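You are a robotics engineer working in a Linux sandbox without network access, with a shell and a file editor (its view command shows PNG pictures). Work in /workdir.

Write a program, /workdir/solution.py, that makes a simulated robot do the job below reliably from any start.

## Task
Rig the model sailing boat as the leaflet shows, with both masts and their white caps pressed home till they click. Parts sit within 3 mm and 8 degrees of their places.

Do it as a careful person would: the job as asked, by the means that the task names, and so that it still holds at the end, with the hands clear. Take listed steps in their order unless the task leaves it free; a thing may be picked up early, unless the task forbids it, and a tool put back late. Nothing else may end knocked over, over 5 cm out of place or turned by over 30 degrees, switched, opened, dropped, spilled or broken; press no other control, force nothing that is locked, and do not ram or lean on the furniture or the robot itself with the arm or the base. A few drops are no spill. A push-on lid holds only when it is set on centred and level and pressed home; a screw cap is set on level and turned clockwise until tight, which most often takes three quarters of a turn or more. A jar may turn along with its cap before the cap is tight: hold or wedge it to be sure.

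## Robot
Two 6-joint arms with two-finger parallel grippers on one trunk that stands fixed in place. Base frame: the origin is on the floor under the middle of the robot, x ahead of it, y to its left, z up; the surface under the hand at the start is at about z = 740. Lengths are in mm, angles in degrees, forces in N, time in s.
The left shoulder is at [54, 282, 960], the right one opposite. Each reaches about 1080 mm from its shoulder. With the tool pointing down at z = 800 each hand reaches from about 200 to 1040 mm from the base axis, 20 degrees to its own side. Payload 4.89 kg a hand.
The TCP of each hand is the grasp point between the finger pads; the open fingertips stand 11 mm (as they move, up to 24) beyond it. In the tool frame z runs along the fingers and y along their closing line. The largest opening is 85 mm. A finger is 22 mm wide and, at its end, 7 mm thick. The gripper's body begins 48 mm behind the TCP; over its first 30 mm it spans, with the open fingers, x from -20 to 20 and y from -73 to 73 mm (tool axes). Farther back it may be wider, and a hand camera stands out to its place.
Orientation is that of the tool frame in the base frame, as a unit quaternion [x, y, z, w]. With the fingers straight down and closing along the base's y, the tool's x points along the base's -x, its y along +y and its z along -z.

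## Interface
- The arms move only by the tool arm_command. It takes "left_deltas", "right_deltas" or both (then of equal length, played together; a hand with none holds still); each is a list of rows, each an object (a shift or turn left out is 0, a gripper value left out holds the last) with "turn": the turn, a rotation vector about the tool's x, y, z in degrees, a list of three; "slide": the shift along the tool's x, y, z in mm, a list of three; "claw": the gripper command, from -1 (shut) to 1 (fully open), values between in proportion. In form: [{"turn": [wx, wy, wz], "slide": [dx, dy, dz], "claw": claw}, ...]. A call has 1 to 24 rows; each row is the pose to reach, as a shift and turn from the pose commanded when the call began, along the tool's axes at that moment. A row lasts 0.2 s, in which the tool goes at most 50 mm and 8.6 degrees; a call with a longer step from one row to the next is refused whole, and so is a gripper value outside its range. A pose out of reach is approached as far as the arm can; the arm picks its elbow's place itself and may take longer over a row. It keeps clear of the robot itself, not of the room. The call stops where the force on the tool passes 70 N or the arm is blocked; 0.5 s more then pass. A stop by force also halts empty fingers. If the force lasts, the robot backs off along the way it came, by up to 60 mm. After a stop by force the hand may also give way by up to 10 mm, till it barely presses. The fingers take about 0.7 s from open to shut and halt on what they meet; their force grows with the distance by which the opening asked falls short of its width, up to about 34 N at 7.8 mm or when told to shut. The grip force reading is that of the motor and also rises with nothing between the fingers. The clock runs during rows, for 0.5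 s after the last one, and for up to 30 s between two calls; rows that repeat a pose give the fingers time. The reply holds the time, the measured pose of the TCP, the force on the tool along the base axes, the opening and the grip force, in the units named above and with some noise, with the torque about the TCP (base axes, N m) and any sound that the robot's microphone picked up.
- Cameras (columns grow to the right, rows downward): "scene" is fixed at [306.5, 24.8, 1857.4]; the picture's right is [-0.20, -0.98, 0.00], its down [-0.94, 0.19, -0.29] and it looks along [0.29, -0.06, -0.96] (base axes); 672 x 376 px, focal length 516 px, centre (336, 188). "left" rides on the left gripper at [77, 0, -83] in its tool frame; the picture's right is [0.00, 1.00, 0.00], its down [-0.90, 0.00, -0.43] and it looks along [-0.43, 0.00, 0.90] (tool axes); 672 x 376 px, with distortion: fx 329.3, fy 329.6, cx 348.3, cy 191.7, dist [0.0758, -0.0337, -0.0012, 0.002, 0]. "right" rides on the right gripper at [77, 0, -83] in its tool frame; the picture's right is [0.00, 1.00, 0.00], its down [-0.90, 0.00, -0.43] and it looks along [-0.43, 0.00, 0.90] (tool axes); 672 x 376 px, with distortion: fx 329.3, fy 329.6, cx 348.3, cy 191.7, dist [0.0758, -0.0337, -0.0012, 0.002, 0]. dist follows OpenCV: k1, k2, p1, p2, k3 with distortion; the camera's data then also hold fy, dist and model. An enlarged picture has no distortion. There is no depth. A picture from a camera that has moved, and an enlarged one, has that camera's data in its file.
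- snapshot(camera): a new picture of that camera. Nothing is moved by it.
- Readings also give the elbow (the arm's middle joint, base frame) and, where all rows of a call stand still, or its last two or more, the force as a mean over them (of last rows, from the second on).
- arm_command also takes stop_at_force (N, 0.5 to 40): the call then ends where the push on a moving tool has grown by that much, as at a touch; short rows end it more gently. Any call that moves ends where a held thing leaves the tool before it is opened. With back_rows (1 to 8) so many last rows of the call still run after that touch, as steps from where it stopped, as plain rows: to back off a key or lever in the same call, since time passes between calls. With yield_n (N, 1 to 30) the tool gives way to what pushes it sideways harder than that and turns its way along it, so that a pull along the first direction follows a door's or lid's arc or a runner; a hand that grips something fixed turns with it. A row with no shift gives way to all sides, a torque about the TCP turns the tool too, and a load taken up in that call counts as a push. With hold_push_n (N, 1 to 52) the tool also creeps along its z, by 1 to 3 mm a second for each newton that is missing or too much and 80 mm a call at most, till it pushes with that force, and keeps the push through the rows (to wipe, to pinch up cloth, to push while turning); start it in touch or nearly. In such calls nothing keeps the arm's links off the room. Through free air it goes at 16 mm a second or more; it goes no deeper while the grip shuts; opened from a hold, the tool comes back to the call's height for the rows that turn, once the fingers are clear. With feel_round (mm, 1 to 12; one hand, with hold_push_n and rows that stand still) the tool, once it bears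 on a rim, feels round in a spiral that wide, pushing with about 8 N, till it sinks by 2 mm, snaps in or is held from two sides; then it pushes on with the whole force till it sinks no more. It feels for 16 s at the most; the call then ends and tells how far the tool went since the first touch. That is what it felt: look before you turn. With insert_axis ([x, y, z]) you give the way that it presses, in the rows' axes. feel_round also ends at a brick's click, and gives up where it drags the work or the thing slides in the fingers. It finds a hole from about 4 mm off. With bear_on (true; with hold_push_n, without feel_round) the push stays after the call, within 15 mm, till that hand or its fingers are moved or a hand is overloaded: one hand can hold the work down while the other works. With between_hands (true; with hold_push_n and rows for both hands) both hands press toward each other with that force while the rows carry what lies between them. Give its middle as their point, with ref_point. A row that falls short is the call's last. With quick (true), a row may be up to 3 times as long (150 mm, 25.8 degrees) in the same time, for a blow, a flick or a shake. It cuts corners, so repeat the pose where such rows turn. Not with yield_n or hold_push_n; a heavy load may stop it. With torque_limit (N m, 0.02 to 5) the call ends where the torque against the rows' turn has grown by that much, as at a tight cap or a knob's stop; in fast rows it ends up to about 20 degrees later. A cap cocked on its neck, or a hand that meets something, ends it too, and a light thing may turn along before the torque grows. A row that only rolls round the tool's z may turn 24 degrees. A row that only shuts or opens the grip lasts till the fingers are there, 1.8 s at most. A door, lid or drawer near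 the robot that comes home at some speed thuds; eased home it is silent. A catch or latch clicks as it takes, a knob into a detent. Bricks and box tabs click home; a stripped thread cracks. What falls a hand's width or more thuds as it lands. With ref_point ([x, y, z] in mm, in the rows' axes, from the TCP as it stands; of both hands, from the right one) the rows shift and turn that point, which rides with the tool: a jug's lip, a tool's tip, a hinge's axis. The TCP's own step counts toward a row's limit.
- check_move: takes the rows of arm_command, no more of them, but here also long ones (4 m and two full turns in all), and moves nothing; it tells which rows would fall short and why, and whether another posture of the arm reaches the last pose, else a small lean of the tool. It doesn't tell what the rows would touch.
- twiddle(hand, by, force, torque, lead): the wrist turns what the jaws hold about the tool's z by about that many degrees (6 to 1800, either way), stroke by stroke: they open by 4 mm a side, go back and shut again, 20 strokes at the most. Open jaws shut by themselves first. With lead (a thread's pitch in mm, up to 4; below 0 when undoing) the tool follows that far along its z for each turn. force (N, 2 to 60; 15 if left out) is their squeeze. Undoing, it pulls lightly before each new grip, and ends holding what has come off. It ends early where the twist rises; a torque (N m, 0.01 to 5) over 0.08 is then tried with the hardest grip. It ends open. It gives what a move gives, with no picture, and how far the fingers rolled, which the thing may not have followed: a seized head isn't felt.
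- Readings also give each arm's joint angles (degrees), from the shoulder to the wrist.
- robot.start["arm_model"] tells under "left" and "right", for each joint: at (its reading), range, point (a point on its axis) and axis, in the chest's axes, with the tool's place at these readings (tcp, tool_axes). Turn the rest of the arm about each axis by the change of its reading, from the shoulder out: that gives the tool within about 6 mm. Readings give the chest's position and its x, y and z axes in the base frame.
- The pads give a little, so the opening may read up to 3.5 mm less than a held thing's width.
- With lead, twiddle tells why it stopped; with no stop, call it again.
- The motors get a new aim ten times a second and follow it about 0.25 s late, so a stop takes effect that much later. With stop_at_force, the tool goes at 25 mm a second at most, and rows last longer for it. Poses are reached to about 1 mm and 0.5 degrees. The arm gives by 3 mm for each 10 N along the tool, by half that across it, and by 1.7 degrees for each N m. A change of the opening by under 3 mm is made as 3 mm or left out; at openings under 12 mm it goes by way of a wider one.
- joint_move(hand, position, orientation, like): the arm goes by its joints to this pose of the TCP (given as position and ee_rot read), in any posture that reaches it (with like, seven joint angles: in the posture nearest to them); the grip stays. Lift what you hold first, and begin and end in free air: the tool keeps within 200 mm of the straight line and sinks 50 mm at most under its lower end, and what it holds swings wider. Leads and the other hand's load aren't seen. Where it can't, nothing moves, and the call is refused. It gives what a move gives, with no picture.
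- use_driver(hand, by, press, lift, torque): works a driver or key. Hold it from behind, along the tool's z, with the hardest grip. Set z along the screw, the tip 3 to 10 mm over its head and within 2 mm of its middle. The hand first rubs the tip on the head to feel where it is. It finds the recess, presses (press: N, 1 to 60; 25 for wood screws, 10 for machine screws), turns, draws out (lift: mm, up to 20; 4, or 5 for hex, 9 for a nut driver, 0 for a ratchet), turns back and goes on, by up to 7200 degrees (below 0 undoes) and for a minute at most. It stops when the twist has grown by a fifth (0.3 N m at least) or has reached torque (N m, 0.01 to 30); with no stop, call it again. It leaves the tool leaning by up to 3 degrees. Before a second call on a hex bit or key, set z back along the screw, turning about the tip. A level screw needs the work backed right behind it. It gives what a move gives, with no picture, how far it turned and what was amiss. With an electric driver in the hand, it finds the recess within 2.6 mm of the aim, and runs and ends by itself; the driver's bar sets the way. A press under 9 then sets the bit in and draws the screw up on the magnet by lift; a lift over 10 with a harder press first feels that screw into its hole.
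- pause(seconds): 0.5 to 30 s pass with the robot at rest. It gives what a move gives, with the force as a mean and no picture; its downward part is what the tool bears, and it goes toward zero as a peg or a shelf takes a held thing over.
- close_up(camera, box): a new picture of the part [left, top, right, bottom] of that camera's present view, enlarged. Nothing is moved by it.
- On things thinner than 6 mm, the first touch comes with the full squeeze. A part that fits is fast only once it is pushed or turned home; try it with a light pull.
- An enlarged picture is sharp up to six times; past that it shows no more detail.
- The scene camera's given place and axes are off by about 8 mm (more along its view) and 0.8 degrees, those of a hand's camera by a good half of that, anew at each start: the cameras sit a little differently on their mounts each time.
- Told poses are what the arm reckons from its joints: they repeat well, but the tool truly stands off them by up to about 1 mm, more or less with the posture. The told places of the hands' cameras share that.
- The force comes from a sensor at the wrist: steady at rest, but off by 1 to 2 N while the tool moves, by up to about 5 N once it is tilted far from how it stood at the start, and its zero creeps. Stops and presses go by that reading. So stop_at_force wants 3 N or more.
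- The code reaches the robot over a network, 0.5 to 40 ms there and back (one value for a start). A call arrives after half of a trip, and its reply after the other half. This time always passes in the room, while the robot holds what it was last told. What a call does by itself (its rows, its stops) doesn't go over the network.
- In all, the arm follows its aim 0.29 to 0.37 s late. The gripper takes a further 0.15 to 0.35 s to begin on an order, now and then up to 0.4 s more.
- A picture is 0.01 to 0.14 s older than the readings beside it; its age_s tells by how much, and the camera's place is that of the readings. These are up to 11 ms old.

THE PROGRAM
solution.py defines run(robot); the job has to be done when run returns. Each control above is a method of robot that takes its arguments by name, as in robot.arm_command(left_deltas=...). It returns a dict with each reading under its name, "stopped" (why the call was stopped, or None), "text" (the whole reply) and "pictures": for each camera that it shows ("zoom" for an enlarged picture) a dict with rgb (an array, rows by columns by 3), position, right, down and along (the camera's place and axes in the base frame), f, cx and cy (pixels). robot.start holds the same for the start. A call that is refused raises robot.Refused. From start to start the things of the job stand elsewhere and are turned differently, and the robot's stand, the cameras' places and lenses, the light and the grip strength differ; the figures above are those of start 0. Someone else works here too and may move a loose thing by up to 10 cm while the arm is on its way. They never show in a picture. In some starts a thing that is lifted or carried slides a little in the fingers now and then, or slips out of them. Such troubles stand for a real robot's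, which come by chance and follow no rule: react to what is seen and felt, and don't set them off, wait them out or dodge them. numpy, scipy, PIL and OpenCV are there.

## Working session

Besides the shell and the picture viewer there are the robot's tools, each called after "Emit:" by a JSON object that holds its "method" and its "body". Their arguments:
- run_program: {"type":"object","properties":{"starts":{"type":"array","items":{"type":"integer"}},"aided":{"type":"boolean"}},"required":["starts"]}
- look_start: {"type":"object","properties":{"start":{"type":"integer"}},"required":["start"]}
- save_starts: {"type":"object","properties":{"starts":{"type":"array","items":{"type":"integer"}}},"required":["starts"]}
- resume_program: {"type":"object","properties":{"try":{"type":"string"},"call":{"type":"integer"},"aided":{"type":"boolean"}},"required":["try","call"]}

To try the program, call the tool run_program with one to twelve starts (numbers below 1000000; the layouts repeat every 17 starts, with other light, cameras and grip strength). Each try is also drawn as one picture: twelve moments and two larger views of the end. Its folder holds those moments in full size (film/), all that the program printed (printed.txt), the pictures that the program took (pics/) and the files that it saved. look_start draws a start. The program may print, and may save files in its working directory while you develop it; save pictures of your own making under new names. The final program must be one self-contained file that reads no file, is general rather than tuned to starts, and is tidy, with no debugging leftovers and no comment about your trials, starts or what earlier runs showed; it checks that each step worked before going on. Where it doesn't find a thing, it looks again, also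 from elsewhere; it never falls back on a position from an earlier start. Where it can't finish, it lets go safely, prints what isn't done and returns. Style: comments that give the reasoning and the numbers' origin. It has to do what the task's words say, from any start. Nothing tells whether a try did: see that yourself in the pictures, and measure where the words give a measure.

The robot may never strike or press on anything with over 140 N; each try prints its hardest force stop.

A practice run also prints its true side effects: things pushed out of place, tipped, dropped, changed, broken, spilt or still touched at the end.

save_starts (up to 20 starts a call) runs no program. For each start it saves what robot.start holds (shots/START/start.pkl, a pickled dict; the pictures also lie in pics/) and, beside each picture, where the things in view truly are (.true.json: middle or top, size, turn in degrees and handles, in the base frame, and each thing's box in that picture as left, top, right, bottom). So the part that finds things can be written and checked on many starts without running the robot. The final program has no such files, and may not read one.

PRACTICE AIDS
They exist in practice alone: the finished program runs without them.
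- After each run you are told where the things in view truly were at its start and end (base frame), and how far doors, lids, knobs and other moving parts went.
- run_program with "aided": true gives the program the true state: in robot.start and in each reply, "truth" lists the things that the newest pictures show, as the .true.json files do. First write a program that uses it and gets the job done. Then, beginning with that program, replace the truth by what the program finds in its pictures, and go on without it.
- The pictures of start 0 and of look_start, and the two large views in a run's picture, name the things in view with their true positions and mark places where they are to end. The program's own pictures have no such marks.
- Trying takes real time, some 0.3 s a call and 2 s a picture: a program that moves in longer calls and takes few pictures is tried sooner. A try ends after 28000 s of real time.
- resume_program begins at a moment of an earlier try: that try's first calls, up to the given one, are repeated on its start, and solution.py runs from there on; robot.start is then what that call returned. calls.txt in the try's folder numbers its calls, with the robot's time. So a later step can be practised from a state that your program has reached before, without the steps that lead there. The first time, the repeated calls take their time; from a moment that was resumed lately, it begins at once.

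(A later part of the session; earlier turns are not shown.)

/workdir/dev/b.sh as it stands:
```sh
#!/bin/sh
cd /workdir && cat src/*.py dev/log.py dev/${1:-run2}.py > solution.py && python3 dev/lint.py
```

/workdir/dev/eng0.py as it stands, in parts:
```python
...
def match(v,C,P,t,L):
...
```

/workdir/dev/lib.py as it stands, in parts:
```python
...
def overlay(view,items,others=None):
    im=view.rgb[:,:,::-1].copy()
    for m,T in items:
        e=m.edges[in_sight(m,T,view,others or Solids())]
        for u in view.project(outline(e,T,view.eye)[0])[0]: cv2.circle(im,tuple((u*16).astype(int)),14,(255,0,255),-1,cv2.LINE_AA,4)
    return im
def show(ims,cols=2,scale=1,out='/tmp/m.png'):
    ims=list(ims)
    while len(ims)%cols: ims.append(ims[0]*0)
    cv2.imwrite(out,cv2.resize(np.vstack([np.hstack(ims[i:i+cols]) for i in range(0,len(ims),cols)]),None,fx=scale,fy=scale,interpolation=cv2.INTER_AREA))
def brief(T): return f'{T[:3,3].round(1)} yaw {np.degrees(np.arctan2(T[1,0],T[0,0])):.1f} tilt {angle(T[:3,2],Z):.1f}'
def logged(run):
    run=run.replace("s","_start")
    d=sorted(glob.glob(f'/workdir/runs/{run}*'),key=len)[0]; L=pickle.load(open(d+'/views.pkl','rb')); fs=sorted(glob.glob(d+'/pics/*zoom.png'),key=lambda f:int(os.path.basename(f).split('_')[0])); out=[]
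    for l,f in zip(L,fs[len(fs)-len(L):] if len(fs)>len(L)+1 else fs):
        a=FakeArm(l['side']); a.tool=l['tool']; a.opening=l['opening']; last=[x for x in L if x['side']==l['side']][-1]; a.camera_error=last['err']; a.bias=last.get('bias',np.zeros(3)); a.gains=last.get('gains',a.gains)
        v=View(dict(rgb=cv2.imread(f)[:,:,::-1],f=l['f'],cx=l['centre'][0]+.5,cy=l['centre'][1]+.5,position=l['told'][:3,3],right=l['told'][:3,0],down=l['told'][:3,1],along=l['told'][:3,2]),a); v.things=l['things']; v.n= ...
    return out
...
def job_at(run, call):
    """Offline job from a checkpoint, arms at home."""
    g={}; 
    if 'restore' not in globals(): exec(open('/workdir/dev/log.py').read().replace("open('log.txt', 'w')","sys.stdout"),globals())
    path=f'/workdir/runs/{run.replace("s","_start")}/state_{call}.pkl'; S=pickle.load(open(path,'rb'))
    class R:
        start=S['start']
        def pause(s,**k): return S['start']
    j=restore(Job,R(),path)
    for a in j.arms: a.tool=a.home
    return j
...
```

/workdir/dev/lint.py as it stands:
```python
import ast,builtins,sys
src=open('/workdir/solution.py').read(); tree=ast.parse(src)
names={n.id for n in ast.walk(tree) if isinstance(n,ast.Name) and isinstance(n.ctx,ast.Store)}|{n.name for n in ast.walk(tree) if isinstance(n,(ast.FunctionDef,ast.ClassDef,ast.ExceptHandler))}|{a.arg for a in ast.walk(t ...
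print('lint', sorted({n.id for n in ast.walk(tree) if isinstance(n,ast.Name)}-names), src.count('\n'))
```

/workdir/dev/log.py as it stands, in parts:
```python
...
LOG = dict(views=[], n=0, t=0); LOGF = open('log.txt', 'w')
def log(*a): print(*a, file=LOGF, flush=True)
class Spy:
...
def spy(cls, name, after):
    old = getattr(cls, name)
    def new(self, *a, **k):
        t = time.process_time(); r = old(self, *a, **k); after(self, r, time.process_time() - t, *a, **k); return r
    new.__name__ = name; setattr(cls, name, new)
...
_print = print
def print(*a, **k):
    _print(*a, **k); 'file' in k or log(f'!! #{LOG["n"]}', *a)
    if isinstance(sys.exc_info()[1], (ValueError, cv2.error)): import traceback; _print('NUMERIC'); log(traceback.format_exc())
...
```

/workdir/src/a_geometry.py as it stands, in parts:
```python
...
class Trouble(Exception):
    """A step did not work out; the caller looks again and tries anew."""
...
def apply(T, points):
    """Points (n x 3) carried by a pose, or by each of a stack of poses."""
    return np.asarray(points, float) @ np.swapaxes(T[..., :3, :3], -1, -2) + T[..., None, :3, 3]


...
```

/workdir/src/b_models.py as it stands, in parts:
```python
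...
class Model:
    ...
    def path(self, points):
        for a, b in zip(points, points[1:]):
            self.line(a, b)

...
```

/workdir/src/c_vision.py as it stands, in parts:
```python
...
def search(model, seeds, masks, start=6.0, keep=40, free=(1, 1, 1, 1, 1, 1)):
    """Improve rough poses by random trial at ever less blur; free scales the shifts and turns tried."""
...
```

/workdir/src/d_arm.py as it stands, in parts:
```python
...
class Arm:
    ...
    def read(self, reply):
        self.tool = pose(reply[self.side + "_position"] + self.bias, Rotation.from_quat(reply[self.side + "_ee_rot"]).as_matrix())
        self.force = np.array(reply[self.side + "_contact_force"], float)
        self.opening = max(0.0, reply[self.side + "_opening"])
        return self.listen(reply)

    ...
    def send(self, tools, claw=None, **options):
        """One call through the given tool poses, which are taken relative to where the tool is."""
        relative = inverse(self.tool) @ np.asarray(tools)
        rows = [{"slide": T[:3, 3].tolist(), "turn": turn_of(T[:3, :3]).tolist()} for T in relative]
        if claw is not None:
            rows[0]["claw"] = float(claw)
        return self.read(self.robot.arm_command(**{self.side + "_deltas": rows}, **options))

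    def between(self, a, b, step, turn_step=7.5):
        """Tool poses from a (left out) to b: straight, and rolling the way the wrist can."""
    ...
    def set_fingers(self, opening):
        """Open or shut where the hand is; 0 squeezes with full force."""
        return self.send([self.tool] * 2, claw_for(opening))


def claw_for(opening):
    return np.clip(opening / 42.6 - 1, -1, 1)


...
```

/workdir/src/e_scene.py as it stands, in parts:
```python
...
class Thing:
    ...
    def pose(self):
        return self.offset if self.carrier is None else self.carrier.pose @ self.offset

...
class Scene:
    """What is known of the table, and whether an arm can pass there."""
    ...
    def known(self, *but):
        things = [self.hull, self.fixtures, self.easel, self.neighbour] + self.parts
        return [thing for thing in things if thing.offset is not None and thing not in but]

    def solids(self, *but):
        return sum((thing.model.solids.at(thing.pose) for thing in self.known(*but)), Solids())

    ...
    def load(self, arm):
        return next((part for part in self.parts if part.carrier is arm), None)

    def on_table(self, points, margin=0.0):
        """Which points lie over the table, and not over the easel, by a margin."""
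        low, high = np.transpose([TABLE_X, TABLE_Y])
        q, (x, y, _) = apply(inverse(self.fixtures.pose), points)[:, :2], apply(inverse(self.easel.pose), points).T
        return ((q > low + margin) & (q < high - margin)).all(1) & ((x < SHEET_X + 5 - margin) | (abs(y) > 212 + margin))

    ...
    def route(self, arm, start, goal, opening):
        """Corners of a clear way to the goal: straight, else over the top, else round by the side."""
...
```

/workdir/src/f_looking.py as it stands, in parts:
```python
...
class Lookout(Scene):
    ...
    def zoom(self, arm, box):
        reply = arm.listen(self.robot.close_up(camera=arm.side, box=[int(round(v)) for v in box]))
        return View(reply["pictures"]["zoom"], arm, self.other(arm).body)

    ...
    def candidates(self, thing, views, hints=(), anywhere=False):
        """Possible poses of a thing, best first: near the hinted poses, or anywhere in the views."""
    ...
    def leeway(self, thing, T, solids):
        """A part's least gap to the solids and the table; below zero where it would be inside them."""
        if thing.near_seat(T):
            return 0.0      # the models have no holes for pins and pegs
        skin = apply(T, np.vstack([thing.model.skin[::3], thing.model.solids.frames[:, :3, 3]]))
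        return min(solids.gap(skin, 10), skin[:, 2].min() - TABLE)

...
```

```bash
cd /workdir; python3 - <<'E'
import glob,re
for f in sorted(glob.glob('runs/0[23][024678]_*/log.txt')):
    if int(f[5:8]) not in (27,28,30,32,34,37): continue
    last=None
    for l in open(f):
        m=re.match(r' picked (.*) #(\d+)',l)
        if m: last=(m[1],int(m[2])); lines=0
        if l.startswith('  line'): lines+=1
        if ('held thing left' in l or 'slipped out' in l) and last:
            n=int(re.search(r'#(\d+)',l)[1]); p=re.search(r'\[(.*?)\]',l)
            print(f[14:16],last[0],n-last[1],lines,p[1] if p else '',end=' | ')
E
sed -n 96,159p src/d_arm.py
```

```text
31 name board 2 0 643.7, -207.9, 922.1 | 40 pole 1 2 0 739.6, 234.7, 915.1 | 43 steering oar 2 0 493.5, 135.2, 917.4 | 43 mainsail's cap 2 0 399.2, -152.9, 853.8 | 46 name board 2 0 592.7, -23.0, 845.7 | 54 pole 5 2 0 719.7, -418.7, 913.8 | 59 foresail's cap 2 0 425.2, 2.7, 904.9 | 62 name board 4 0 488.2, 428.5, 772.8 | 63 name board 1 0 865.4, -159.2, 829.1 | 63 name board 1 0  | 65 orange thwart 2 0 765.2, -8.4, 892.9 | 65 pole 2 2 0 703.2, 223.6, 900.2 | 65 pole 5 2 0 665.8, 221.4, 914.9 | 70 mainsail's cap 2 0 524.8, -133.9, 981.1 | 83 name board 2 0 513.4, -5.9, 920.9 | 85 pole 4 2 0 701.3, 337.0, 913.3 | 88 mainsail's cap 2 0 703.2, 3.4, 1044.0 | 89 foresail's cap 2 0 540.3, -131.1, 830.8 | 
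    def reaches(self, tools, spare=0.0):
        stretch, roll, _ = self.posture(tools)
        return (stretch < REACH - spare) & (abs(roll) < ROLL_LIMIT - spare / 3)

    def send(self, tools, claw=None, **options):
        """One call through the given tool poses, which are taken relative to where the tool is."""
        relative = inverse(self.tool) @ np.asarray(tools)
        rows = [{"slide": T[:3, 3].tolist(), "turn": turn_of(T[:3, :3]).tolist()} for T in relative]
        if claw is not None:
            rows[0]["claw"] = float(claw)
        return self.read(self.robot.arm_command(**{self.side + "_deltas": rows}, **options))

    def between(self, a, b, step, turn_step=7.5):
        """Tool poses from a (left out) to b: straight, and rolling the way the wrist can."""
        (lean0, yaw0), (lean1, yaw1) = lean_and_yaw(a), lean_and_yaw(b)
        if angle(a[:3, 0], b[:3, 0]) + angle(a[:3, 2], b[:3, 2]) < 20:
            spin = wrap(yaw1 - yaw0)
        else:
            roll = self.posture(a)[1] - self.posture(b)[1]      # the joint counts against the yaw
            spin = roll + wrap(yaw1 - yaw0 - roll)
        n = int(np.ceil(max(norm(b[:3, 3] - a[:3, 3]) / step, (abs(spin) + norm(lean1 - lean0)) / turn_step, 1)))
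        t = np.arange(1, n + 1) / n
        return pose(a[:3, 3] + np.outer(t, b[:3, 3] - a[:3, 3]),
                    tool_axes(lean0 + np.outer(t, lean1 - lean0), yaw0 + t * spin))

    def move(self, *goals, step=45.0, opening=None):
        """Go through free air by straight legs; a row is repeated at each corner so it isn't cut."""
        rows, at = [], self.tool
        for goal in goals:
            rows += list(self.between(at, goal, step)) + [goal]
            at = goal
        while rows:
            # A call's rows are turns from its first pose, so they must stay short of a half turn.
            call, rows = rows[:22], rows[22:]
            reply = self.send(call, None if opening is None else claw_for(opening))
            if reply["stopped"] or norm(self.tool[:3, 3] - call[-1][:3, 3]) > 40:
                raise Trouble(f"the {self.side} arm was stopped on its way")
        # After a push the commanded pose is no longer the true one; a second call makes up for that.
        if norm(self.tool[:3, 3] - goals[-1][:3, 3]) > 3:
            self.glide(goals[-1], step=8, stop_at_force=15)
        if norm(self.tool[:3, 3] - goals[-1][:3, 3]) > 6:
            raise Trouble(f"the {self.side} arm fell short of its goal")
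        self.unloaded = self.force      # the sensor's zero depends on how the tool is turned

    def glide(self, *goals, step=1.3, **options):
        """A short, slow move by straight legs, in one call."""
        legs = list(itertools.pairwise((self.tool,) + goals))
        step = max(step, sum(norm(b[:3, 3] - a[:3, 3]) for a, b in legs) / (23 - len(legs)))
        spin = max(2.5, sum(turned(a, b) for a, b in legs) / 8)
        return self.send([T for a, b in legs for T in self.between(a, b, step, spin)][:23] + [goals[-1]], **options)

    def set_fingers(self, opening):
        """Open or shut where the hand is; 0 squeezes with full force."""
        return self.send([self.tool] * 2, claw_for(opening))


def claw_for(opening):
    return np.clip(opening / 42.6 - 1, -1, 1)


def told_camera(picture):
    u, _, vt = np.linalg.svd(np.column_stack([picture[k] for k in ("right", "down", "along")]))
    return pose(picture["position"], u @ vt)
```

```bash
cd /workdir; cat > dev/run6.py <<'E'
# stress test: drop parts on their first travel
_run = run; STRESS = dict(armed=None, seen=set())
spy(Handler, "grasp", lambda s, r, dt, part, hold, *a: STRESS.update(armed=part if part.name not in STRESS['seen'] else None))
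_travel = Scene.travel
def travel(self, arm, goal, opening=None):
    part = self.load(arm)
    if part is not None and STRESS['armed'] is part:
        STRESS['armed'] = None; STRESS['seen'].add(part.name); rng = STRESS['rng']
        if rng.random() < (0.15 if 'pole' in part.name else 0.38):
            rows, at = [], arm.tool
            for g in self.route(arm, arm.tool, goal, arm.opening): rows += list(arm.between(at, g, 30)) + [g]; at = g
            k = int(rng.uniform(0.05, 0.9) * len(rows)); todo = rows[:k]
            while todo: arm.send(todo[:22]); todo = todo[22:]
            arm.send((rows[k:k + 3] + [rows[-1]] * 3)[:3] if k + 3 > len(rows) else rows[k:k + 3], claw_for(part.grip.width + 14))
            arm.send([arm.tool] * 3); arm.set_fingers(0)
            log(f'DROP {part.name} #{LOG["n"]}', arm.tool[:3, 3], arm.opening)
            if arm.opening < part.grip.width - 4.5: raise Trouble('drop')
    return _travel(self, arm, goal, opening)
Scene.travel = travel
_p2 = print; MSG = []
def print(*a, **k):
    if 'file' in k: return _p2(*a, **k)
    log(f'!! #{LOG["n"]}', *a); MSG.append(a[0])
def run(robot):
    STRESS['rng'] = np.random.default_rng(int(robot.start['pictures']['scene']['rgb'].sum()))
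    _run(Spy(robot)); _print(sum('drop' in m for m in MSG), 'drops', len(MSG), MSG[-1])
E
dev/b.sh run6
```

```text
lint [] 2670
```

Emit:
{"method": "run_program", "body": {"starts": [17,18,19,20,21,22,23,24]}}

```text
start 17: the program ran to its end; ended at 1603 s after 823 calls; force stops 0; side effects: none; picture: runs/039_start17/film.png
truly, at the start (base frame, mm): model boat hull middle [575.0, -16.0, 790.0], turned -90.0 degrees; hiking pole middle [716.0, 400.0, 763.0], turned -90.0 degrees; hiking pole middle [716.0, 368.0, 763.0], turned -90.0 degrees; hiking pole middle [716.0, 336.0, 763.0], turned -90.0 degrees; hiking pole middle [716.0, 304.0, 763.0], turned -90.0 degrees; hiking pole middle [716.0, 272.0, 763.0], turned -90.0 degrees; hiking pole middle [716.0, 240.0, 763.0], turned -90.0 degrees; thwart middle [763.0, 146.0, 761.0], turned -85.0 degrees; thwart middle [765.0, 95.0, 761.0], turned -90.0 degrees; thwart middle [762.0, 47.0, 761.0], turned -91.0 degrees; water keg middle [693.0, -142.0, 751.0], turned 88.0 degrees; water keg middle [726.0, -213.0, 766.0], turned 154.0 degrees; name board middle [765.0, -165.0, 764.0], turned -90.0 degrees; steering oar middle [520.0, -384.0, 782.0], turned -90.0 degrees; mainsail middle [777.0, -371.0, 750.0], turned 179.0 degrees; foresail middle [606.0, -395.0, 837.0], turned -90.0 degrees
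truly, at the end (base frame, mm): model boat hull middle [575.0, -16.0, 790.0], turned -90.0 degrees; hiking pole middle [608.0, 116.0, 830.0], turned -89.0 degrees; hiking pole middle [606.0, 84.0, 830.0], turned -89.0 degrees; hiking pole middle [604.0, 50.0, 830.0], turned -90.0 degrees; hiking pole middle [604.0, 19.0, 830.0], turned -90.0 degrees; hiking pole middle [603.0, -13.0, 830.0], turned -90.0 degrees; hiking pole middle [605.0, -45.0, 830.0], turned -90.0 degrees; thwart middle [580.0, -166.0, 828.0], turned -90.0 degrees; thwart middle [580.0, -80.0, 828.0], turned 90.0 degrees; thwart middle [579.0, 191.0, 828.0], turned -90.0 degrees; water keg middle [580.0, -123.0, 821.0], turned -162.0 degrees; water keg middle [580.0, 150.0, 821.0], turned 67.0 degrees; name board middle [513.0, -14.0, 776.0], turned -90.0 degrees; steering oar middle [579.0, 242.0, 832.0], turned -90.0 degrees; mainsail middle [545.0, -20.0, 905.0], turned -90.0 degrees; foresail middle [558.0, -127.0, 890.0], turned -90.0 degrees
5 drops 6 The boat is rigged.

start 18: the program ran to its end; ended at 4577 s after 2432 calls; force stops 0; side effects: none; picture: runs/039_start18/film.png
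truly, at the start (base frame, mm): model boat hull middle [908.0, -16.0, 790.0], turned 94.0 degrees; hiking pole middle [751.0, -453.0, 763.0], turned 88.0 degrees; hiking pole middle [733.0, -418.0, 763.0], turned 90.0 degrees; hiking pole middle [733.0, -386.0, 763.0], turned 90.0 degrees; hiking pole middle [733.0, -354.0, 763.0], turned 90.0 degrees; hiking pole middle [733.0, -322.0, 763.0], turned 90.0 degrees; hiking pole middle [733.0, -290.0, 763.0], turned 90.0 degrees; thwart middle [687.0, -200.0, 761.0], turned 89.0 degrees; thwart middle [685.0, -145.0, 761.0], turned 90.0 degrees; thwart middle [685.0, -89.0, 761.0], turned 90.0 degrees; water keg middle [780.0, -146.0, 758.0], turned 173.0 degrees; water keg middle [763.0, 247.0, 758.0], turned -26.0 degrees; name board middle [685.0, 115.0, 764.0], turned 90.0 degrees; steering oar middle [930.0, 334.0, 782.0], turned 90.0 degrees; mainsail middle [595.0, 287.0, 746.0], turned -38.0 degrees; foresail middle [732.0, 414.0, 776.0], turned -171.0 degrees
truly, at the end (base frame, mm): model boat hull middle [821.0, 48.0, 790.0], turned 98.0 degrees; hiking pole middle [806.0, -86.0, 830.0], turned 98.0 degrees; hiking pole middle [804.0, -54.0, 830.0], turned 98.0 degrees; hiking pole middle [801.0, -22.0, 830.0], turned 98.0 degrees; hiking pole middle [797.0, 10.0, 830.0], turned 98.0 degrees; hiking pole middle [794.0, 41.0, 830.0], turned 98.0 degrees; hiking pole middle [788.0, 73.0, 830.0], turned 97.0 degrees; thwart middle [797.0, 195.0, 828.0], turned 97.0 degrees; thwart middle [808.0, 111.0, 828.0], turned 98.0 degrees; thwart middle [844.0, -157.0, 828.0], turned 98.0 degrees; water keg middle [802.0, 154.0, 821.0], turned -41.0 degrees; water keg middle [839.0, -117.0, 821.0], turned 118.0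 degrees; name board middle [885.0, 56.0, 776.0], turned 98.0 degrees; steering oar middle [850.0, -208.0, 832.0], turned 98.0 degrees; mainsail middle [851.0, 57.0, 905.0], turned 98.0 degrees; foresail middle [825.0, 162.0, 890.0], turned 99.0 degrees
5 drops 16 The boat is rigged.

start 19: the program ran to its end; ended at 1920 s after 1032 calls; force stops 0; side effects: none; picture: runs/039_start19/film.png
truly, at the start (base frame, mm): model boat hull middle [627.0, 67.0, 790.0], turned -88.0 degrees; hiking pole middle [791.0, 506.0, 763.0], turned -87.0 degrees; hiking pole middle [766.0, 468.0, 763.0], turned -90.0 degrees; hiking pole middle [766.0, 436.0, 763.0], turned -90.0 degrees; hiking pole middle [766.0, 404.0, 763.0], turned -90.0 degrees; hiking pole middle [766.0, 372.0, 763.0], turned -90.0 degrees; hiking pole middle [766.0, 340.0, 763.0], turned -90.0 degrees; thwart middle [808.0, 242.0, 761.0], turned -90.0 degrees; thwart middle [815.0, 195.0, 761.0], turned -90.0 degrees; thwart middle [815.0, 139.0, 761.0], turned -90.0 degrees; water keg middle [777.0, -26.0, 766.0], turned 104.0 degrees; water keg middle [761.0, -74.0, 758.0], turned 173.0 degrees; name board middle [815.0, -65.0, 764.0], turned -90.0 degrees; steering oar middle [570.0, -284.0, 782.0], turned -90.0 degrees; mainsail middle [867.0, -256.0, 750.0], turned 173.0 degrees; foresail middle [656.0, -295.0, 837.0], turned -90.0 degrees
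truly, at the end (base frame, mm): model boat hull middle [627.0, 67.0, 790.0], turned -88.0 degrees; hiking pole middle [657.0, 199.0, 830.0], turned -89.0 degrees; hiking pole middle [655.0, 167.0, 830.0], turned -89.0 degrees; hiking pole middle [654.0, 135.0, 830.0], turned -89.0 degrees; hiking pole middle [654.0, 102.0, 830.0], turned -89.0 degrees; hiking pole middle [656.0, 71.0, 830.0], turned -88.0 degrees; hiking pole middle [657.0, 39.0, 830.0], turned -88.0 degrees; thwart middle [636.0, -81.0, 828.0], turned -88.0 degrees; thwart middle [633.0, 4.0, 828.0], turned -88.0 degrees; thwart middle [626.0, 274.0, 828.0], turned -88.0 degrees; water keg middle [634.0, -39.0, 821.0], turned -1.0 degrees; water keg middle [627.0, 234.0, 821.0], turned -161.0 degrees; name board middle [565.0, 67.0, 776.0], turned -88.0 degrees; steering oar middle [624.0, 325.0, 832.0], turned -88.0 degrees; mainsail middle [597.0, 62.0, 905.0], turned -88.0 degrees; foresail middle [612.0, -44.0, 890.0], turned -88.0 degrees
4 drops 7 The boat is rigged.

start 20: the program ran to its end; ended at 1759 s after 918 calls; force stops 0; side effects: none; picture: runs/039_start20/film.png
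truly, at the start (base frame, mm): model boat hull middle [916.0, -92.0, 790.0], turned -80.0 degrees; hiking pole middle [685.0, -508.0, 763.0], turned 93.0 degrees; hiking pole middle [683.0, -468.0, 763.0], turned 90.0 degrees; hiking pole middle [683.0, -436.0, 763.0], turned 90.0 degrees; hiking pole middle [683.0, -404.0, 763.0], turned 90.0 degrees; hiking pole middle [683.0, -372.0, 763.0], turned 90.0 degrees; hiking pole middle [683.0, -340.0, 763.0], turned 90.0 degrees; thwart middle [637.0, -239.0, 761.0], turned 88.0 degrees; thwart middle [635.0, -195.0, 761.0], turned 90.0 degrees; thwart middle [633.0, -134.0, 761.0], turned 89.0 degrees; water keg middle [769.0, 146.0, 758.0], turned 6.0 degrees; water keg middle [733.0, -294.0, 758.0], turned -23.0 degrees; name board middle [635.0, 65.0, 764.0], turned 90.0 degrees; steering oar middle [880.0, 284.0, 782.0], turned 90.0 degrees; mainsail middle [667.0, 273.0, 851.0], turned 90.0 degrees; foresail middle [794.0, 295.0, 837.0], turned 90.0 degrees
truly, at the end (base frame, mm): model boat hull middle [853.0, -131.0, 790.0], turned -83.0 degrees; hiking pole middle [870.0, 4.0, 830.0], turned -83.0 degrees; hiking pole middle [871.0, -29.0, 830.0], turned -83.0 degrees; hiking pole middle [874.0, -61.0, 830.0], turned -83.0 degrees; hiking pole middle [876.0, -92.0, 830.0], turned -83.0 degrees; hiking pole middle [881.0, -124.0, 830.0], turned -83.0 degrees; hiking pole middle [886.0, -156.0, 830.0], turned -83.0 degrees; thwart middle [876.0, -278.0, 828.0], turned -83.0 degrees; thwart middle [866.0, -194.0, 828.0], turned 97.0 degrees; thwart middle [832.0, 75.0, 828.0], turned -83.0 degrees; water keg middle [871.0, -236.0, 821.0], turned -107.0 degrees; water keg middle [837.0, 34.0, 821.0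], turned 26.0 degrees; name board middle [792.0, -137.0, 776.0], turned 97.0 degrees; steering oar middle [826.0, 126.0, 832.0], turned -83.0 degrees; mainsail middle [824.0, -139.0, 905.0], turned -83.0 degrees; foresail middle [848.0, -244.0, 890.0], turned -82.0 degrees
4 drops 5 The boat is rigged.

start 21: the program ran to its end; ended at 4999 s after 2965 calls; force stops 0; side effects: none; picture: runs/039_start21/film.png
truly, at the start (base frame, mm): model boat hull middle [527.0, 206.0, 790.0], turned -79.0 degrees; hiking pole middle [788.0, 507.0, 763.0], turned -87.0 degrees; hiking pole middle [766.0, 468.0, 763.0], turned -90.0 degrees; hiking pole middle [766.0, 436.0, 763.0], turned -90.0 degrees; hiking pole middle [766.0, 404.0, 763.0], turned -90.0 degrees; hiking pole middle [766.0, 372.0, 763.0], turned -90.0 degrees; hiking pole middle [766.0, 340.0, 763.0], turned -90.0 degrees; thwart middle [815.0, 251.0, 761.0], turned -90.0 degrees; thwart middle [815.0, 195.0, 761.0], turned -90.0 degrees; thwart middle [817.0, 152.0, 761.0], turned -91.0 degrees; water keg middle [897.0, 352.0, 758.0], turned 106.0 degrees; water keg middle [818.0, 89.0, 766.0], turned 180.0 degrees; name board middle [815.0, -65.0, 764.0], turned -90.0 degrees; steering oar middle [570.0, -284.0, 782.0], turned -90.0 degrees; mainsail middle [888.0, -252.0, 746.0], turned -62.0 degrees; foresail middle [481.0, -140.0, 746.0], turned 0.0 degrees
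truly, at the end (base frame, mm): model boat hull middle [527.0, 206.0, 790.0], turned -79.0 degrees; hiking pole middle [533.0, 342.0, 830.0], turned -79.0 degrees; hiking pole middle [538.0, 309.0, 830.0], turned -78.0 degrees; hiking pole middle [768.0, 445.0, 763.0], turned -101.0 degrees; hiking pole middle [542.0, 277.0, 830.0], turned 102.0 degrees; hiking pole middle [554.0, 215.0, 830.0], turned -78.0 degrees; hiking pole middle [562.0, 184.0, 830.0], turned -78.0 degrees; thwart middle [561.0, 61.0, 828.0], turned 101.0 degrees; thwart middle [544.0, 145.0, 828.0], turned -78.0 degrees; thwart middle [490.0, 410.0, 828.0], turned -79.0 degrees; water keg middle [499.0, 370.0, 821.0], turned -9.0 degrees; water keg middle [553.0, 102.0, 821.0], turned 50.0 degrees; name board middle [466.0, 196.0, 776.0], turned -79.0 degrees; steering oar middle [480.0, 460.0, 832.0], turned -79.0 degrees; mainsail middle [498.0, 195.0, 905.0], turned -78.0 degrees; perch ring middle [478.0, -623.0, 750.0], turned -90.0 degrees
7 drops 25 Not done: pole 3

start 22: the program ran to its end; ended at 1846 s after 967 calls; force stops 0; side effects: none; picture: runs/039_start22/film.png
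truly, at the start (base frame, mm): model boat hull middle [610.0, 68.0, 790.0], turned -86.0 degrees; hiking pole middle [771.0, 504.0, 763.0], turned -89.0 degrees; hiking pole middle [766.0, 468.0, 763.0], turned -90.0 degrees; hiking pole middle [766.0, 436.0, 763.0], turned -90.0 degrees; hiking pole middle [766.0, 404.0, 763.0], turned -90.0 degrees; hiking pole middle [766.0, 372.0, 763.0], turned -90.0 degrees; hiking pole middle [766.0, 340.0, 763.0], turned -90.0 degrees; thwart middle [813.0, 248.0, 761.0], turned -85.0 degrees; thwart middle [814.0, 187.0, 761.0], turned -90.0 degrees; thwart middle [813.0, 116.0, 759.0], turned -90.0 degrees; water keg middle [960.0, -175.0, 758.0], turned -39.0 degrees; water keg middle [868.0, 41.0, 758.0], turned -104.0 degrees; name board middle [815.0, -65.0, 764.0], turned -90.0 degrees; steering oar middle [570.0, -284.0, 782.0], turned -90.0 degrees; mainsail middle [783.0, -273.0, 851.0], turned -90.0 degrees; foresail middle [656.0, -295.0, 837.0], turned -90.0 degrees
truly, at the end (base frame, mm): model boat hull middle [610.0, 68.0, 790.0], turned -86.0 degrees; hiking pole middle [635.0, 201.0, 830.0], turned -86.0 degrees; hiking pole middle [635.0, 170.0, 830.0], turned 94.0 degrees; hiking pole middle [636.0, 137.0, 830.0], turned -87.0 degrees; hiking pole middle [637.0, 105.0, 830.0], turned -86.0 degrees; hiking pole middle [639.0, 73.0, 830.0], turned -87.0 degrees; hiking pole middle [641.0, 42.0, 830.0], turned -86.0 degrees; thwart middle [625.0, -80.0, 828.0], turned -87.0 degrees; thwart middle [619.0, 5.0, 828.0], turned -86.0 degrees; thwart middle [601.0, 275.0, 828.0], turned -86.0 degrees; water keg middle [622.0, -37.0, 821.0], turned 5.0 degrees; water keg middle [605.0, 235.0, 821.0],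 turned -144.0 degrees; name board middle [549.0, 66.0, 776.0], turned -86.0 degrees; steering oar middle [599.0, 326.0, 832.0], turned -86.0 degrees; mainsail middle [580.0, 61.0, 905.0], turned -86.0 degrees; foresail middle [600.0, -44.0, 890.0], turned -86.0 degrees
6 drops 7 The boat is rigged.

start 23: the program ran to its end; ended at 7648 s after 4009 calls; force stops 0; side effects: none; picture: runs/039_start23/film.png
truly, at the start (base frame, mm): model boat hull middle [531.0, 17.0, 790.0], turned -90.0 degrees; hiking pole middle [716.0, 400.0, 763.0], turned -90.0 degrees; hiking pole middle [716.0, 368.0, 763.0], turned -90.0 degrees; hiking pole middle [716.0, 336.0, 763.0], turned -90.0 degrees; hiking pole middle [716.0, 304.0, 763.0], turned -90.0 degrees; hiking pole middle [716.0, 272.0, 763.0], turned -90.0 degrees; hiking pole middle [702.0, 235.0, 763.0], turned -87.0 degrees; thwart middle [765.0, 151.0, 761.0], turned -90.0 degrees; thwart middle [765.0, 95.0, 761.0], turned -90.0 degrees; thwart middle [766.0, 38.0, 761.0], turned -91.0 degrees; water keg middle [667.0, -8.0, 758.0], turned -11.0 degrees; water keg middle [669.0, -73.0, 758.0], turned 162.0 degrees; name board middle [765.0, -165.0, 764.0], turned -90.0 degrees; steering oar middle [520.0, -384.0, 782.0], turned -90.0 degrees; mainsail middle [733.0, -373.0, 851.0], turned -90.0 degrees; foresail middle [606.0, -395.0, 837.0], turned -90.0 degrees
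truly, at the end (base frame, mm): model boat hull middle [532.0, 16.0, 790.0], turned -90.0 degrees; hiking pole middle [566.0, 146.0, 830.0], turned -90.0 degrees; hiking pole middle [563.0, 115.0, 830.0], turned -90.0 degrees; hiking pole middle [561.0, 82.0, 830.0], turned -90.0 degrees; hiking pole middle [560.0, 50.0, 830.0], turned -90.0 degrees; hiking pole middle [560.0, 19.0, 830.0], turned -90.0 degrees; hiking pole middle [561.0, -14.0, 830.0], turned 90.0 degrees; thwart middle [536.0, -133.0, 828.0], turned -90.0 degrees; thwart middle [536.0, -48.0, 828.0], turned -91.0 degrees; thwart middle [538.0, 222.0, 828.0], turned -90.0 degrees; water keg middle [538.0, 182.0, 821.0], turned -134.0 degrees; water keg middle [536.0, -91.0, 821.0], turned -30.0 degrees; name board middle [469.0, 18.0, 776.0], turned -90.0 degrees; steering oar middle [538.0, 274.0, 832.0], turned -90.0 degrees; mainsail middle [371.0, 90.0, 745.0], turned 2.0 degrees; foresail middle [513.0, -96.0, 890.0], turned -90.0 degrees
7 drops 33 Not done: mainsail, mainsail's cap

start 24: the program ran to its end; ended at 5275 s after 2512 calls; force stops 0; side effects: none; picture: runs/039_start24/film.png
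truly, at the start (base frame, mm): model boat hull middle [657.0, -71.0, 790.0], turned -93.0 degrees; hiking pole middle [836.0, 353.0, 763.0], turned -88.0 degrees; hiking pole middle [816.0, 318.0, 763.0], turned -90.0 degrees; hiking pole middle [816.0, 286.0, 763.0], turned -90.0 degrees; hiking pole middle [816.0, 254.0, 763.0], turned -90.0 degrees; hiking pole middle [816.0, 222.0, 763.0], turned -90.0 degrees; hiking pole middle [816.0, 190.0, 763.0], turned -90.0 degrees; thwart middle [865.0, 101.0, 761.0], turned -90.0 degrees; thwart middle [865.0, 45.0, 761.0], turned -90.0 degrees; thwart middle [865.0, -11.0, 761.0], turned -90.0 degrees; water keg middle [780.0, -26.0, 758.0], turned -51.0 degrees; water keg middle [879.0, -350.0, 758.0], turned -87.0 degrees; name board middle [865.0, -215.0, 764.0], turned -90.0 degrees; steering oar middle [620.0, -434.0, 782.0], turned -90.0 degrees; mainsail middle [871.0, -524.0, 776.0], turned 49.0 degrees; foresail middle [679.0, -437.0, 761.0], turned 10.0 degrees
truly, at the end (base frame, mm): model boat hull middle [657.0, -72.0, 790.0], turned -93.0 degrees; hiking pole middle [698.0, 57.0, 830.0], turned -93.0 degrees; hiking pole middle [693.0, 25.0, 830.0], turned -93.0 degrees; hiking pole middle [690.0, -6.0, 830.0], turned -93.0 degrees; hiking pole middle [687.0, -39.0, 830.0], turned -93.0 degrees; hiking pole middle [686.0, -69.0, 830.0], turned -92.0 degrees; hiking pole middle [686.0, -102.0, 830.0], turned 87.0 degrees; thwart middle [654.0, -221.0, 828.0], turned 87.0 degrees; thwart middle [658.0, -136.0, 828.0], turned -93.0 degrees; thwart middle [673.0, 134.0, 828.0], turned -93.0 degrees; water keg middle [671.0, 94.0, 821.0], turned 24.0 degrees; water keg middle [879.0, -350.0, 758.0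], turned -87.0 degrees; name board middle [683.0, -100.0, 813.0], turned -97.0 degrees; steering oar middle [675.0, 186.0, 832.0], turned -93.0 degrees; foresail middle [633.0, -182.0, 890.0], turned -92.0 degrees; masthead cap middle [659.0, -136.0, 1006.0], turned -60.0 degrees
7 drops 53 Not done: name board, forward keg
```

```bash
cd /workdir; for s in 21 23 24 18; do echo "--- $s"; grep "^DROP\|^!!" runs/039_start$s/log.txt | grep -v ": drop" | sed 's/advance: //; s/^!! //' | awk '{k=$0; sub(/^#[0-9]+ /,"",k); if(k==p){c++} else {if(c)printf " x%d",c+1; printf "\n%s",$0; c=0}; p=k} END{if(c)printf " x%d",c+1; print ""}' | cut -c1-110; done
```

```text
--- 21

DROP forward keg #134 [730.02  93.19 912.23] 0.0
DROP green thwart #215 [679.92 170.49 909.33] 0.0
DROP yellow thwart #277 [723.52 182.79 897.43] 0.0
DROP pole 3 #398 [664.42 339.89 913.23] 0.0
#521 the pole 3 was not found x15
#2392 the pole 4 is not where it was
#2461 the fingers met something on their way to the pole 5
DROP mainsail #2589 [ 762.48 -111.99  980.67] 0.0
DROP mainsail's cap #2734 [ 483.52  179.09 1059.83] 0.0
DROP foresail's cap #2845 [ 533.08 -101.59  871.07] 0.0
#2965 Not done: pole 3
--- 23

DROP name board #88 [464.74 -31.2  844.83] 0.0
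DROP forward keg #148 [577.74 -84.9  903.73] 0.0
DROP green thwart #228 [516.96 -47.5  885.87] 0.0
#321 the green thwart was not found
DROP pole 1 #392 [728.86 211.9  914.47] 0.0
DROP mainsail #601 [ 538.24  -47.6  1051.63] 0.0
#796 no way was found to grip the name board
#909 the left arm was stopped on its way
#1097 the fingers met something on their way to the mainsail
#1458 the name board was not found
#1660 the left arm was stopped on its way
#1765 no way was found to grip the mainsail x2
#1901 no way was found to grip the name board x3
#2239 the name board was not found
#2301 no way was found to grip the mainsail x2
#2567 no way was found to grip the name board
#2822 the fingers met something on their way to the mainsail x2
#2956 no way was found to grip the mainsail
#3040 the fingers met something on their way to the mainsail
#3197 the green thwart slipped out of the fingers
#3299 the green thwart was not found x2
#3588 the left arm was stopped on its way
#3667 the fingers met something on their way to the mainsail x2
DROP foresail #3808 [ 561.94 -216.1  1019.03] 0.0
DROP foresail's cap #3899 [ 477.24 -170.8  1029.03] 0.0
#4009 Not done: mainsail, mainsail's cap
--- 24

#83 the name board slipped out of the fingers
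DROP name board #113 [ 638.36 -144.79  922.23] 0.0
#299 the name board was not found
#317 no way was found to grip the name board x29
DROP orange thwart #1117 [759.36  66.51 897.03] 0.0
DROP green thwart #1180 [ 679.04 -137.41  915.47] 0.0
#1213 the fingers missed the green thwart
DROP yellow thwart #1276 [815.94  29.99 899.47] 0.0
DROP pole 1 #1332 [743.14  58.09 914.07] 0.0
DROP pole 5 #1461 [678.94  27.19 913.97] 0.0
#1633 the mainsail does not go into its place x6
#1971 no clear way for the left arm
#1984 the left arm fell short of its goal
#1997 no clear way for the left arm
#2016 the left arm fell short of its goal
#2120 the mainsail does not go into its place x3
DROP foresail #2347 [ 614.26 -327.69  904.03] 0.0
#2512 Not done: name board, forward keg
--- 18

DROP aft keg #90 [738.79 260.49 901.54] 0.0
DROP forward keg #152 [ 548.11 -416.09  901.16] 0.0
DROP yellow thwart #403 [773.79 113.59 898.24] 0.0
#505 the right arm was stopped on its way
DROP foresail #920 [ 604.99  174.69 1012.94] 0.0
#1070 the foresail was not found x9
DROP mainsail's cap #2268 [682.39 283.09 906.64] 0.0
#2432 The boat is rigged.
```

```bash
cd /workdir; awk '/DROP pole 3/{f=1} f' runs/039_start21/log.txt | grep -v "short #" | cut -c1-120 | sed -n 5,22p; cd dev; cat > q.py <<'E'
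from lib import *
import re
def at(run,pat,after):
    L=open(f'/workdir/runs/{run}/log.txt').read(); L=L[L.index(after):]
    return int(re.search(pat,L)[1])
def pic(run,n):
    fs=sorted(glob.glob(f'/workdir/runs/{run}/pics/*zoom.png'),key=lambda f:int(os.path.basename(f).split('_')[0])); return cv2.imread(fs[n])
a=at('039_start21',r'cand pole 3 v(\d+)-\d+  \[0\.[4-9]','DROP pole 3')
b=at('039_start24',r'cand name board v(\d+)-\d+  \[0\.[6-9]','#299')
c=at('039_start23',r'cand name board v(\d+)','DROP mainsail #')
d=at('039_start18',r'cand foresail v(\d+)-\d+  \[0\.[4-9]','DROP foresail #')
print(a,b,c,d)
show([pic('039_start21',a),pic('039_start21',a+1),pic('039_start24',b),pic('039_start23',c),pic('039_start18',d),pic('039_start18',d+1)],3,0.7)
E
python3 q.py
```

```text
  cand pole 3 v174-175  []  0.5s
  cand pole 3 v174-175 any [0.73 0.6  0.53] [679.9 435.4 768.7] yaw -168.4 tilt 47.9 2.3s
  cand pole 3 v176-177  [0.31 0.21] [674.7 437.3 770.4] yaw 179.3 tilt 60.2 0.9s
  cand pole 3 v176-177 any [0.61 0.38 0.36] [771.2 446.3 761.1] yaw 89.7 tilt 58.5 2.5s
  cand pole 3 v178-179  [0.36] [774.3 443.4 765.7] yaw -162.4 tilt 94.5 0.5s
  cand pole 3 v178-179 any [0.66] [732.3 452.4 755.5] yaw 170.3 tilt 89.1 2.1s
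  cand pole 3 v180-182 any [0.43] [653.5 443.9 763.7] yaw 68.2 tilt 138.7 4.1s
  cand pole 3 v183-184  [0.37] [654.3 444.  762. ] yaw 67.1 tilt 138.4 0.4s
  cand pole 3 v183-184 any [0.36 0.4 ] [653.9 443.9 762.9] yaw 67.5 tilt 138.7 2.0s
  cand pole 3 v185-204 any []  6.9s
  cand pole 3 v205-224 any [0.62] [677.3 440.2 773.1] yaw -178.6 tilt 89.3 7.2s
  cand pole 3 v225-226  [0.47] [675.8 441.  770.7] yaw 153.5 tilt 91.5 0.9s
  cand pole 3 v225-226 any [0.59 0.44] [644.9 443.7 779.9] yaw -93.0 tilt 59.6 2.5s
  cand pole 3 v227-228  [0.43] [644.6 443.7 779.5] yaw -93.1 tilt 59.4 0.4s
  cand pole 3 v227-228 any [0.59 0.43] [735.  451.9 754.9] yaw 166.7 tilt 91.1 2.2s
  cand pole 3 v229-230  [0.31] [734.7 452.6 754.9] yaw 169.2 tilt 88.9 0.4s
  cand pole 3 v229-230 any [0.7  0.75 0.31] [756.9 448.4 755.1] yaw -21.8 tilt 97.7 2.0s
!! #521 advance: the pole 3 was not found
225 155 316 527
```

View /tmp/m.png

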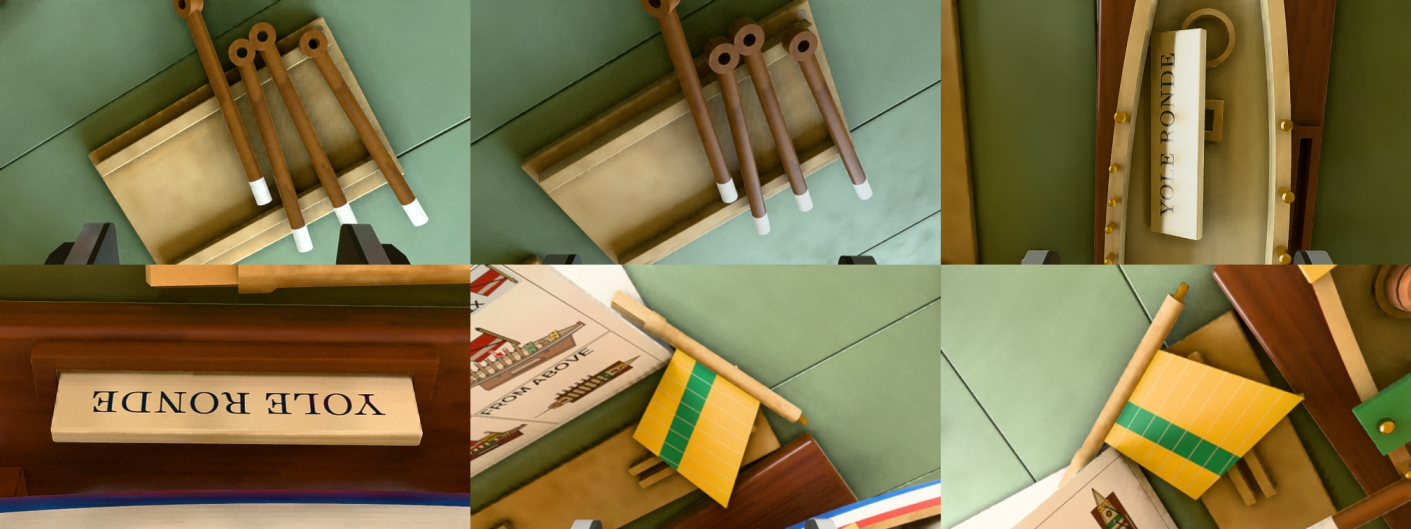

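```bash
cd /workdir; awk '/DROP mainsail #/{f=1} f' runs/039_start23/log.txt | grep -v "short #\|  hull \[" | cut -c1-140 | sed -n 2,40p; echo; awk '/DROP foresail #/{f=1} f' runs/039_start18/log.txt | grep -v "short #\|  hull \[" | cut -c1-110 | sed -n 2,14p;  grep -B6 -A1 "plan foresail" runs/039_start18/log.txt | tail -8 | cut -c1-130
```

```text
!! #601 advance: drop
  audit name board v261-262 True [-0.6 -0.2  0.1 -0.1 -0.9 -0.2]
  audit aft keg v263-264 True [ 0.4  0.3  0.3 -0.2  0.4  0.5]
  audit forward keg v265-266 True [-0.  -0.5  0.1 -0.1 -0.2 -0.1]
  cand green thwart v270-271  [0.9] [537.1 -47.8 829. ] yaw -90.3 tilt 0.0 0.7s
  audit green thwart v268-271 True [ 0.5  0.5  0.  -0.  -0.   0.1]
== recovered call 649 t=1203
  cand mainsail v280-281  []  0.7s
  cand mainsail v280-281 any [0.84 0.58 0.57] [442.1  18.  747.3] yaw -178.4 tilt 90.0 4.1s
  cand mainsail v282-283  [0.84] [442.2  18.4 749.1] yaw -178.4 tilt 90.8 1.0s
  cand pole 6 v284-285  [0.86] [497.7 147.7 830.4] yaw -91.0 tilt 0.0 0.6s
  cand pole 6 v286-286  [0.81 0.67] [497.8 147.7 830.7] yaw -91.1 tilt 0.0 0.4s
 picked pole 6 #666 o10.8
   #671  [606.9, 460.5, 765.8] F[1.0, -0.8, -0.1] o10.8 F by as much as was asked; the commanded pose now lies on th
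  cand pole 5 v288-289  [0.84 0.73] [493.3 115.1 830.7] yaw -89.9 tilt 0.0 0.6s
  cand pole 5 v290-290  [0.82 0.62] [493.7 115.2 830.9] yaw -89.9 tilt 0.0 0.4s
 picked pole 5 #682 o11.2
   #688  [562.8, 521.2, 765.7] F[0.1, -1.3, -1.0] o10.8 F by as much as was asked; the commanded pose now lies on th
  cand pole 4 v292-293  [0.89] [492.4  83.1 830.5] yaw -90.4 tilt 0.0 0.6s
  cand pole 4 v294-294  [0.81 0.56] [492.6  82.8 831.2] yaw -90.4 tilt 0.0 0.4s
 picked pole 4 #699 o10.8
   #704  [887.3, 344.0, 764.5] F[-0.5, -1.1, 0.2] o10.8 F by as much as was asked; the commanded pose now lies on th
  cand pole 3 v296-297  [0.86] [491.6  51.9 830.5] yaw -90.4 tilt 0.0 0.6s
  cand pole 3 v298-298  [0.82] [491.8  51.9 831.1] yaw -90.5 tilt 0.0 0.3s
 picked pole 3 #715 o11.2
  cand pole 2 v300-301  [0.85] [491.   19.6 830.7] yaw -90.5 tilt 0.0 0.4s
  cand pole 2 v302-302  [0.81] [491.   19.5 830.9] yaw -90.6 tilt 0.0 0.3s
 picked pole 2 #731 o11.2
   #737  [902.8, 490.9, 765.6] F[-0.1, -1.5, 1.6] o10.8 F by as much as was asked; the commanded pose now lies on th
  cand pole 1 v304-305  [0.84] [492.7 -12.2 831. ] yaw -90.4 tilt 0.0 0.5s
  cand pole 1 v306-306  [0.8 0.8] [494.9 -12.3 827.7] yaw -90.6 tilt 0.0 0.2s
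 picked pole 1 #751 o11.2
   #756  [672.0, 35.7, 766.7] F[0.5, -1.3, -0.3] o10.8 F by as much as was asked; the commanded pose now lies on th
  cand green thwart v308-309  [0.91] [536.8 -48.3 828.7] yaw -90.3 tilt 0.0 0.4s
  cand green thwart v310-310  [0.89] [537.7 -48.3 828.9] yaw -90.2 tilt 0.0 0.3s
 picked green thwart #769 o26.0
   #774  [403.0, -145.0, 765.8] F[-1.1, -0.5, 0.8] o26.0 F by as much as was asked; the commanded pose now lies on th
  cand aft keg v312-313  [0.89 0.89] [538.3 181.2 821. ] yaw -74.3 tilt 0.0 0.5s
  cand aft keg v312-313 any [0.9  0.9  0.89] [538.4 181.2 821. ] yaw 54.9 tilt 0.0 1.9s

!! #920 advance: drop
  cand name board v379-380  [0.82] [884.1  54.9 776.5] yaw 97.4 tilt 9.7 0.6s
  ink 0.040
  ink 0.040
  ink 0.103
  ink 0.074
  ink 0.103
  ink 0.074
  audit name board v377-383 True [ 0.   0.3 -0.7 -4.7  0.3  0. ]
== recovered call 968 t=2026
  cand foresail v395-396  []  0.7s
  cand foresail v395-396 any [0.3  0.22 0.22] [587.7 165.1 762.6] yaw 34.1 tilt 77.5 3.4s
  cand foresail v397-399 any [0.35 0.26] [585.4 157.4 791.3] yaw -70.4 tilt 110.7 4.5s
   #2352  [791.6, 98.1, 1007.9] F[-0.5, 0.6, 11.1] o17.7 
   #2353  [791.7, 98.0, 1006.8] F[-2.3, -1.1, 12.8] o17.7  heard: snap
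   #2354  [791.6, 97.9, 1006.8] F[0.8, 1.1, 11.4] o17.7 
   #2355  [791.6, 98.0, 1006.9] F[0.5, 1.1, 8.0] o17.7 
  inspect mainsail's cap v1110+  0.82/0.86 [ 0.  -0.5  0.1 -0.3 -0.4 -0.2] True clicked
== mainsail's cap done=True call 2360 t=4428
 plan foresail's cap cost 1 0s left pt [0. 0. 8.] w18 c0 tilt 0  left pt [0. 0. 8.] w18 c0 tilt 1
  cand foresail's cap v1112-1112  [0.87 0.86 0.87] [455.4 219.2 740. ] yaw 66.1 tilt 0.0 0.2s
```

```bash
cd /workdir; grep -B3 "plan foresail cost" runs/039_start18/log.txt | tail -4 | cut -c1-150; cd dev; cat > q.py <<'E'
from lib import *
import re
V=logged('039s18'); vs=V[527:529]; del V
exec(open('/workdir/dev/log.py').read().replace("open('log.txt', 'w')","open('/dev/null','w')"),globals())
j=job_at('039s18',968); p=[p for p in j.parts if p.name=='foresail'][0]
pl=j.plausible; j.plausible=lambda *a:True
fits=j.candidates(p,vs,anywhere=True); j.plausible=pl
sheet=j.easel.model.solids[:1].at(j.easel.pose@pose(3*X))
for f in fits[:3]:
    T=f.pose; print(round(f.support,2),brief(T),'table',j.on_table(apply(T,[p.model.middle])),'sheet',j.leeway(p,T,sheet),[(t.name,round(j.leeway(p,T,t.model.solids.at(t.pose)),1)) for t in j.known(p) if j.leeway(p,T,t.model.solids.at(t.pose))<2])
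print(brief(j.easel.pose))
show([overlay(v,[(p.model,fits[0].pose),(j.easel.model,j.easel.pose)]) for v in vs],2,0.8)
E
python3 q.py; grep -n "def easel_model" -A12 ../src/b_models.py
```

```text
== foresail done=False call 2204 t=4119
  cand foresail v1060-1061  [0.84 0.34] [516.8 442.2 747.8] yaw -145.9 tilt 90.1 0.9s
  cand foresail v1062-1063  [0.84] [517.  441.9 747.5] yaw -145.9 tilt 90.1 0.5s
 plan foresail cost 55 2s left pt [0.  0.  5.5] w15 c0 tilt 0 stage [ 653.3   75.8 1040.9] yaw 166.9 tilt 59.0 right pt [  0.    0.  122.5] w12 c0 til
  cand foresail v527-528 any [0.88 0.32 0.35] [579.8 139.5 752.2] yaw -63.0 tilt 87.8 2.8s
0.88 [579.8 139.5 752.2] yaw -63.0 tilt 87.8 table [ True] sheet -4.142716502874123 [('fixtures', np.float64(1.0)), ('easel', np.float64(-3.0))]
0.32 [578.5 140.4 764. ] yaw -59.1 tilt 72.2 table [ True] sheet -4.640217596544021 [('fixtures', np.float64(-0.5)), ('easel', np.float64(-4.8))]
0.35 [585.5 164.8 751.2] yaw 36.2 tilt 80.0 table [ True] sheet -2.5659576988313386 [('hull', np.float64(-0.4)), ('fixtures', np.float64(-0.4)), ('easel', np.float64(-3.4)), ('next table', np.float64(-0.4)), ('name board', np.float64(-0.4)), ('aft keg', np.float64(-0.4)), ('forward keg', np.float64(-0.4)), ('orange thwart', np.float64(-0.4)), ('green thwart', np.float64(-0.4)), ('yellow thwart', np.float64(-0.4)), ('pole 1', np.float64(-0.4)), ('pole 2', np.float64(-0.4)), ('pole 3', np.float64(-0.4)), ('pole 4', np.float64(-0.4)), ('pole 5', np.float64(-0.4)), ('pole 6', np.float64(-0.4)), ('steering oar', np.float64(-0.4)), ('mainsail', np.float64(-0.4)), ("mainsail's cap", np.float64(-0.4)), ("foresail's cap", np.float64(-0.4))]
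[684.5 -67.7 740. ] yaw 180.0 tilt 0.1
281:def easel_model():
282-    """The leaflet, an A3 sheet, leans back on a foot plate about opposite the tray; the fixtures' axes."""
283-    m = Model(8)
284-    sheet = pose((SHEET_X, 0, 4), turn(-60 * Y))
285-    m.path(apply(sheet, [(300, -210, 0), (0, -210, 0), (0, 210, 0), (300, 210, 0)]))
286-    m.box(apply(sheet, [(156, 0, -5)])[0], (312, 424, 10), sheet[:3, :3], None)
287-    m.box((175, 0, 3), (190, 420, 6), edges=None)
288-    m.paint("table", patch(steps(90, 210, 30), (-222, 222), [0]))
289-    return m
290-
291-
292-def neighbour_model():
293-    """The next table adjoins the mast holder's end, with its own easel and toy; it is left alone."""
```

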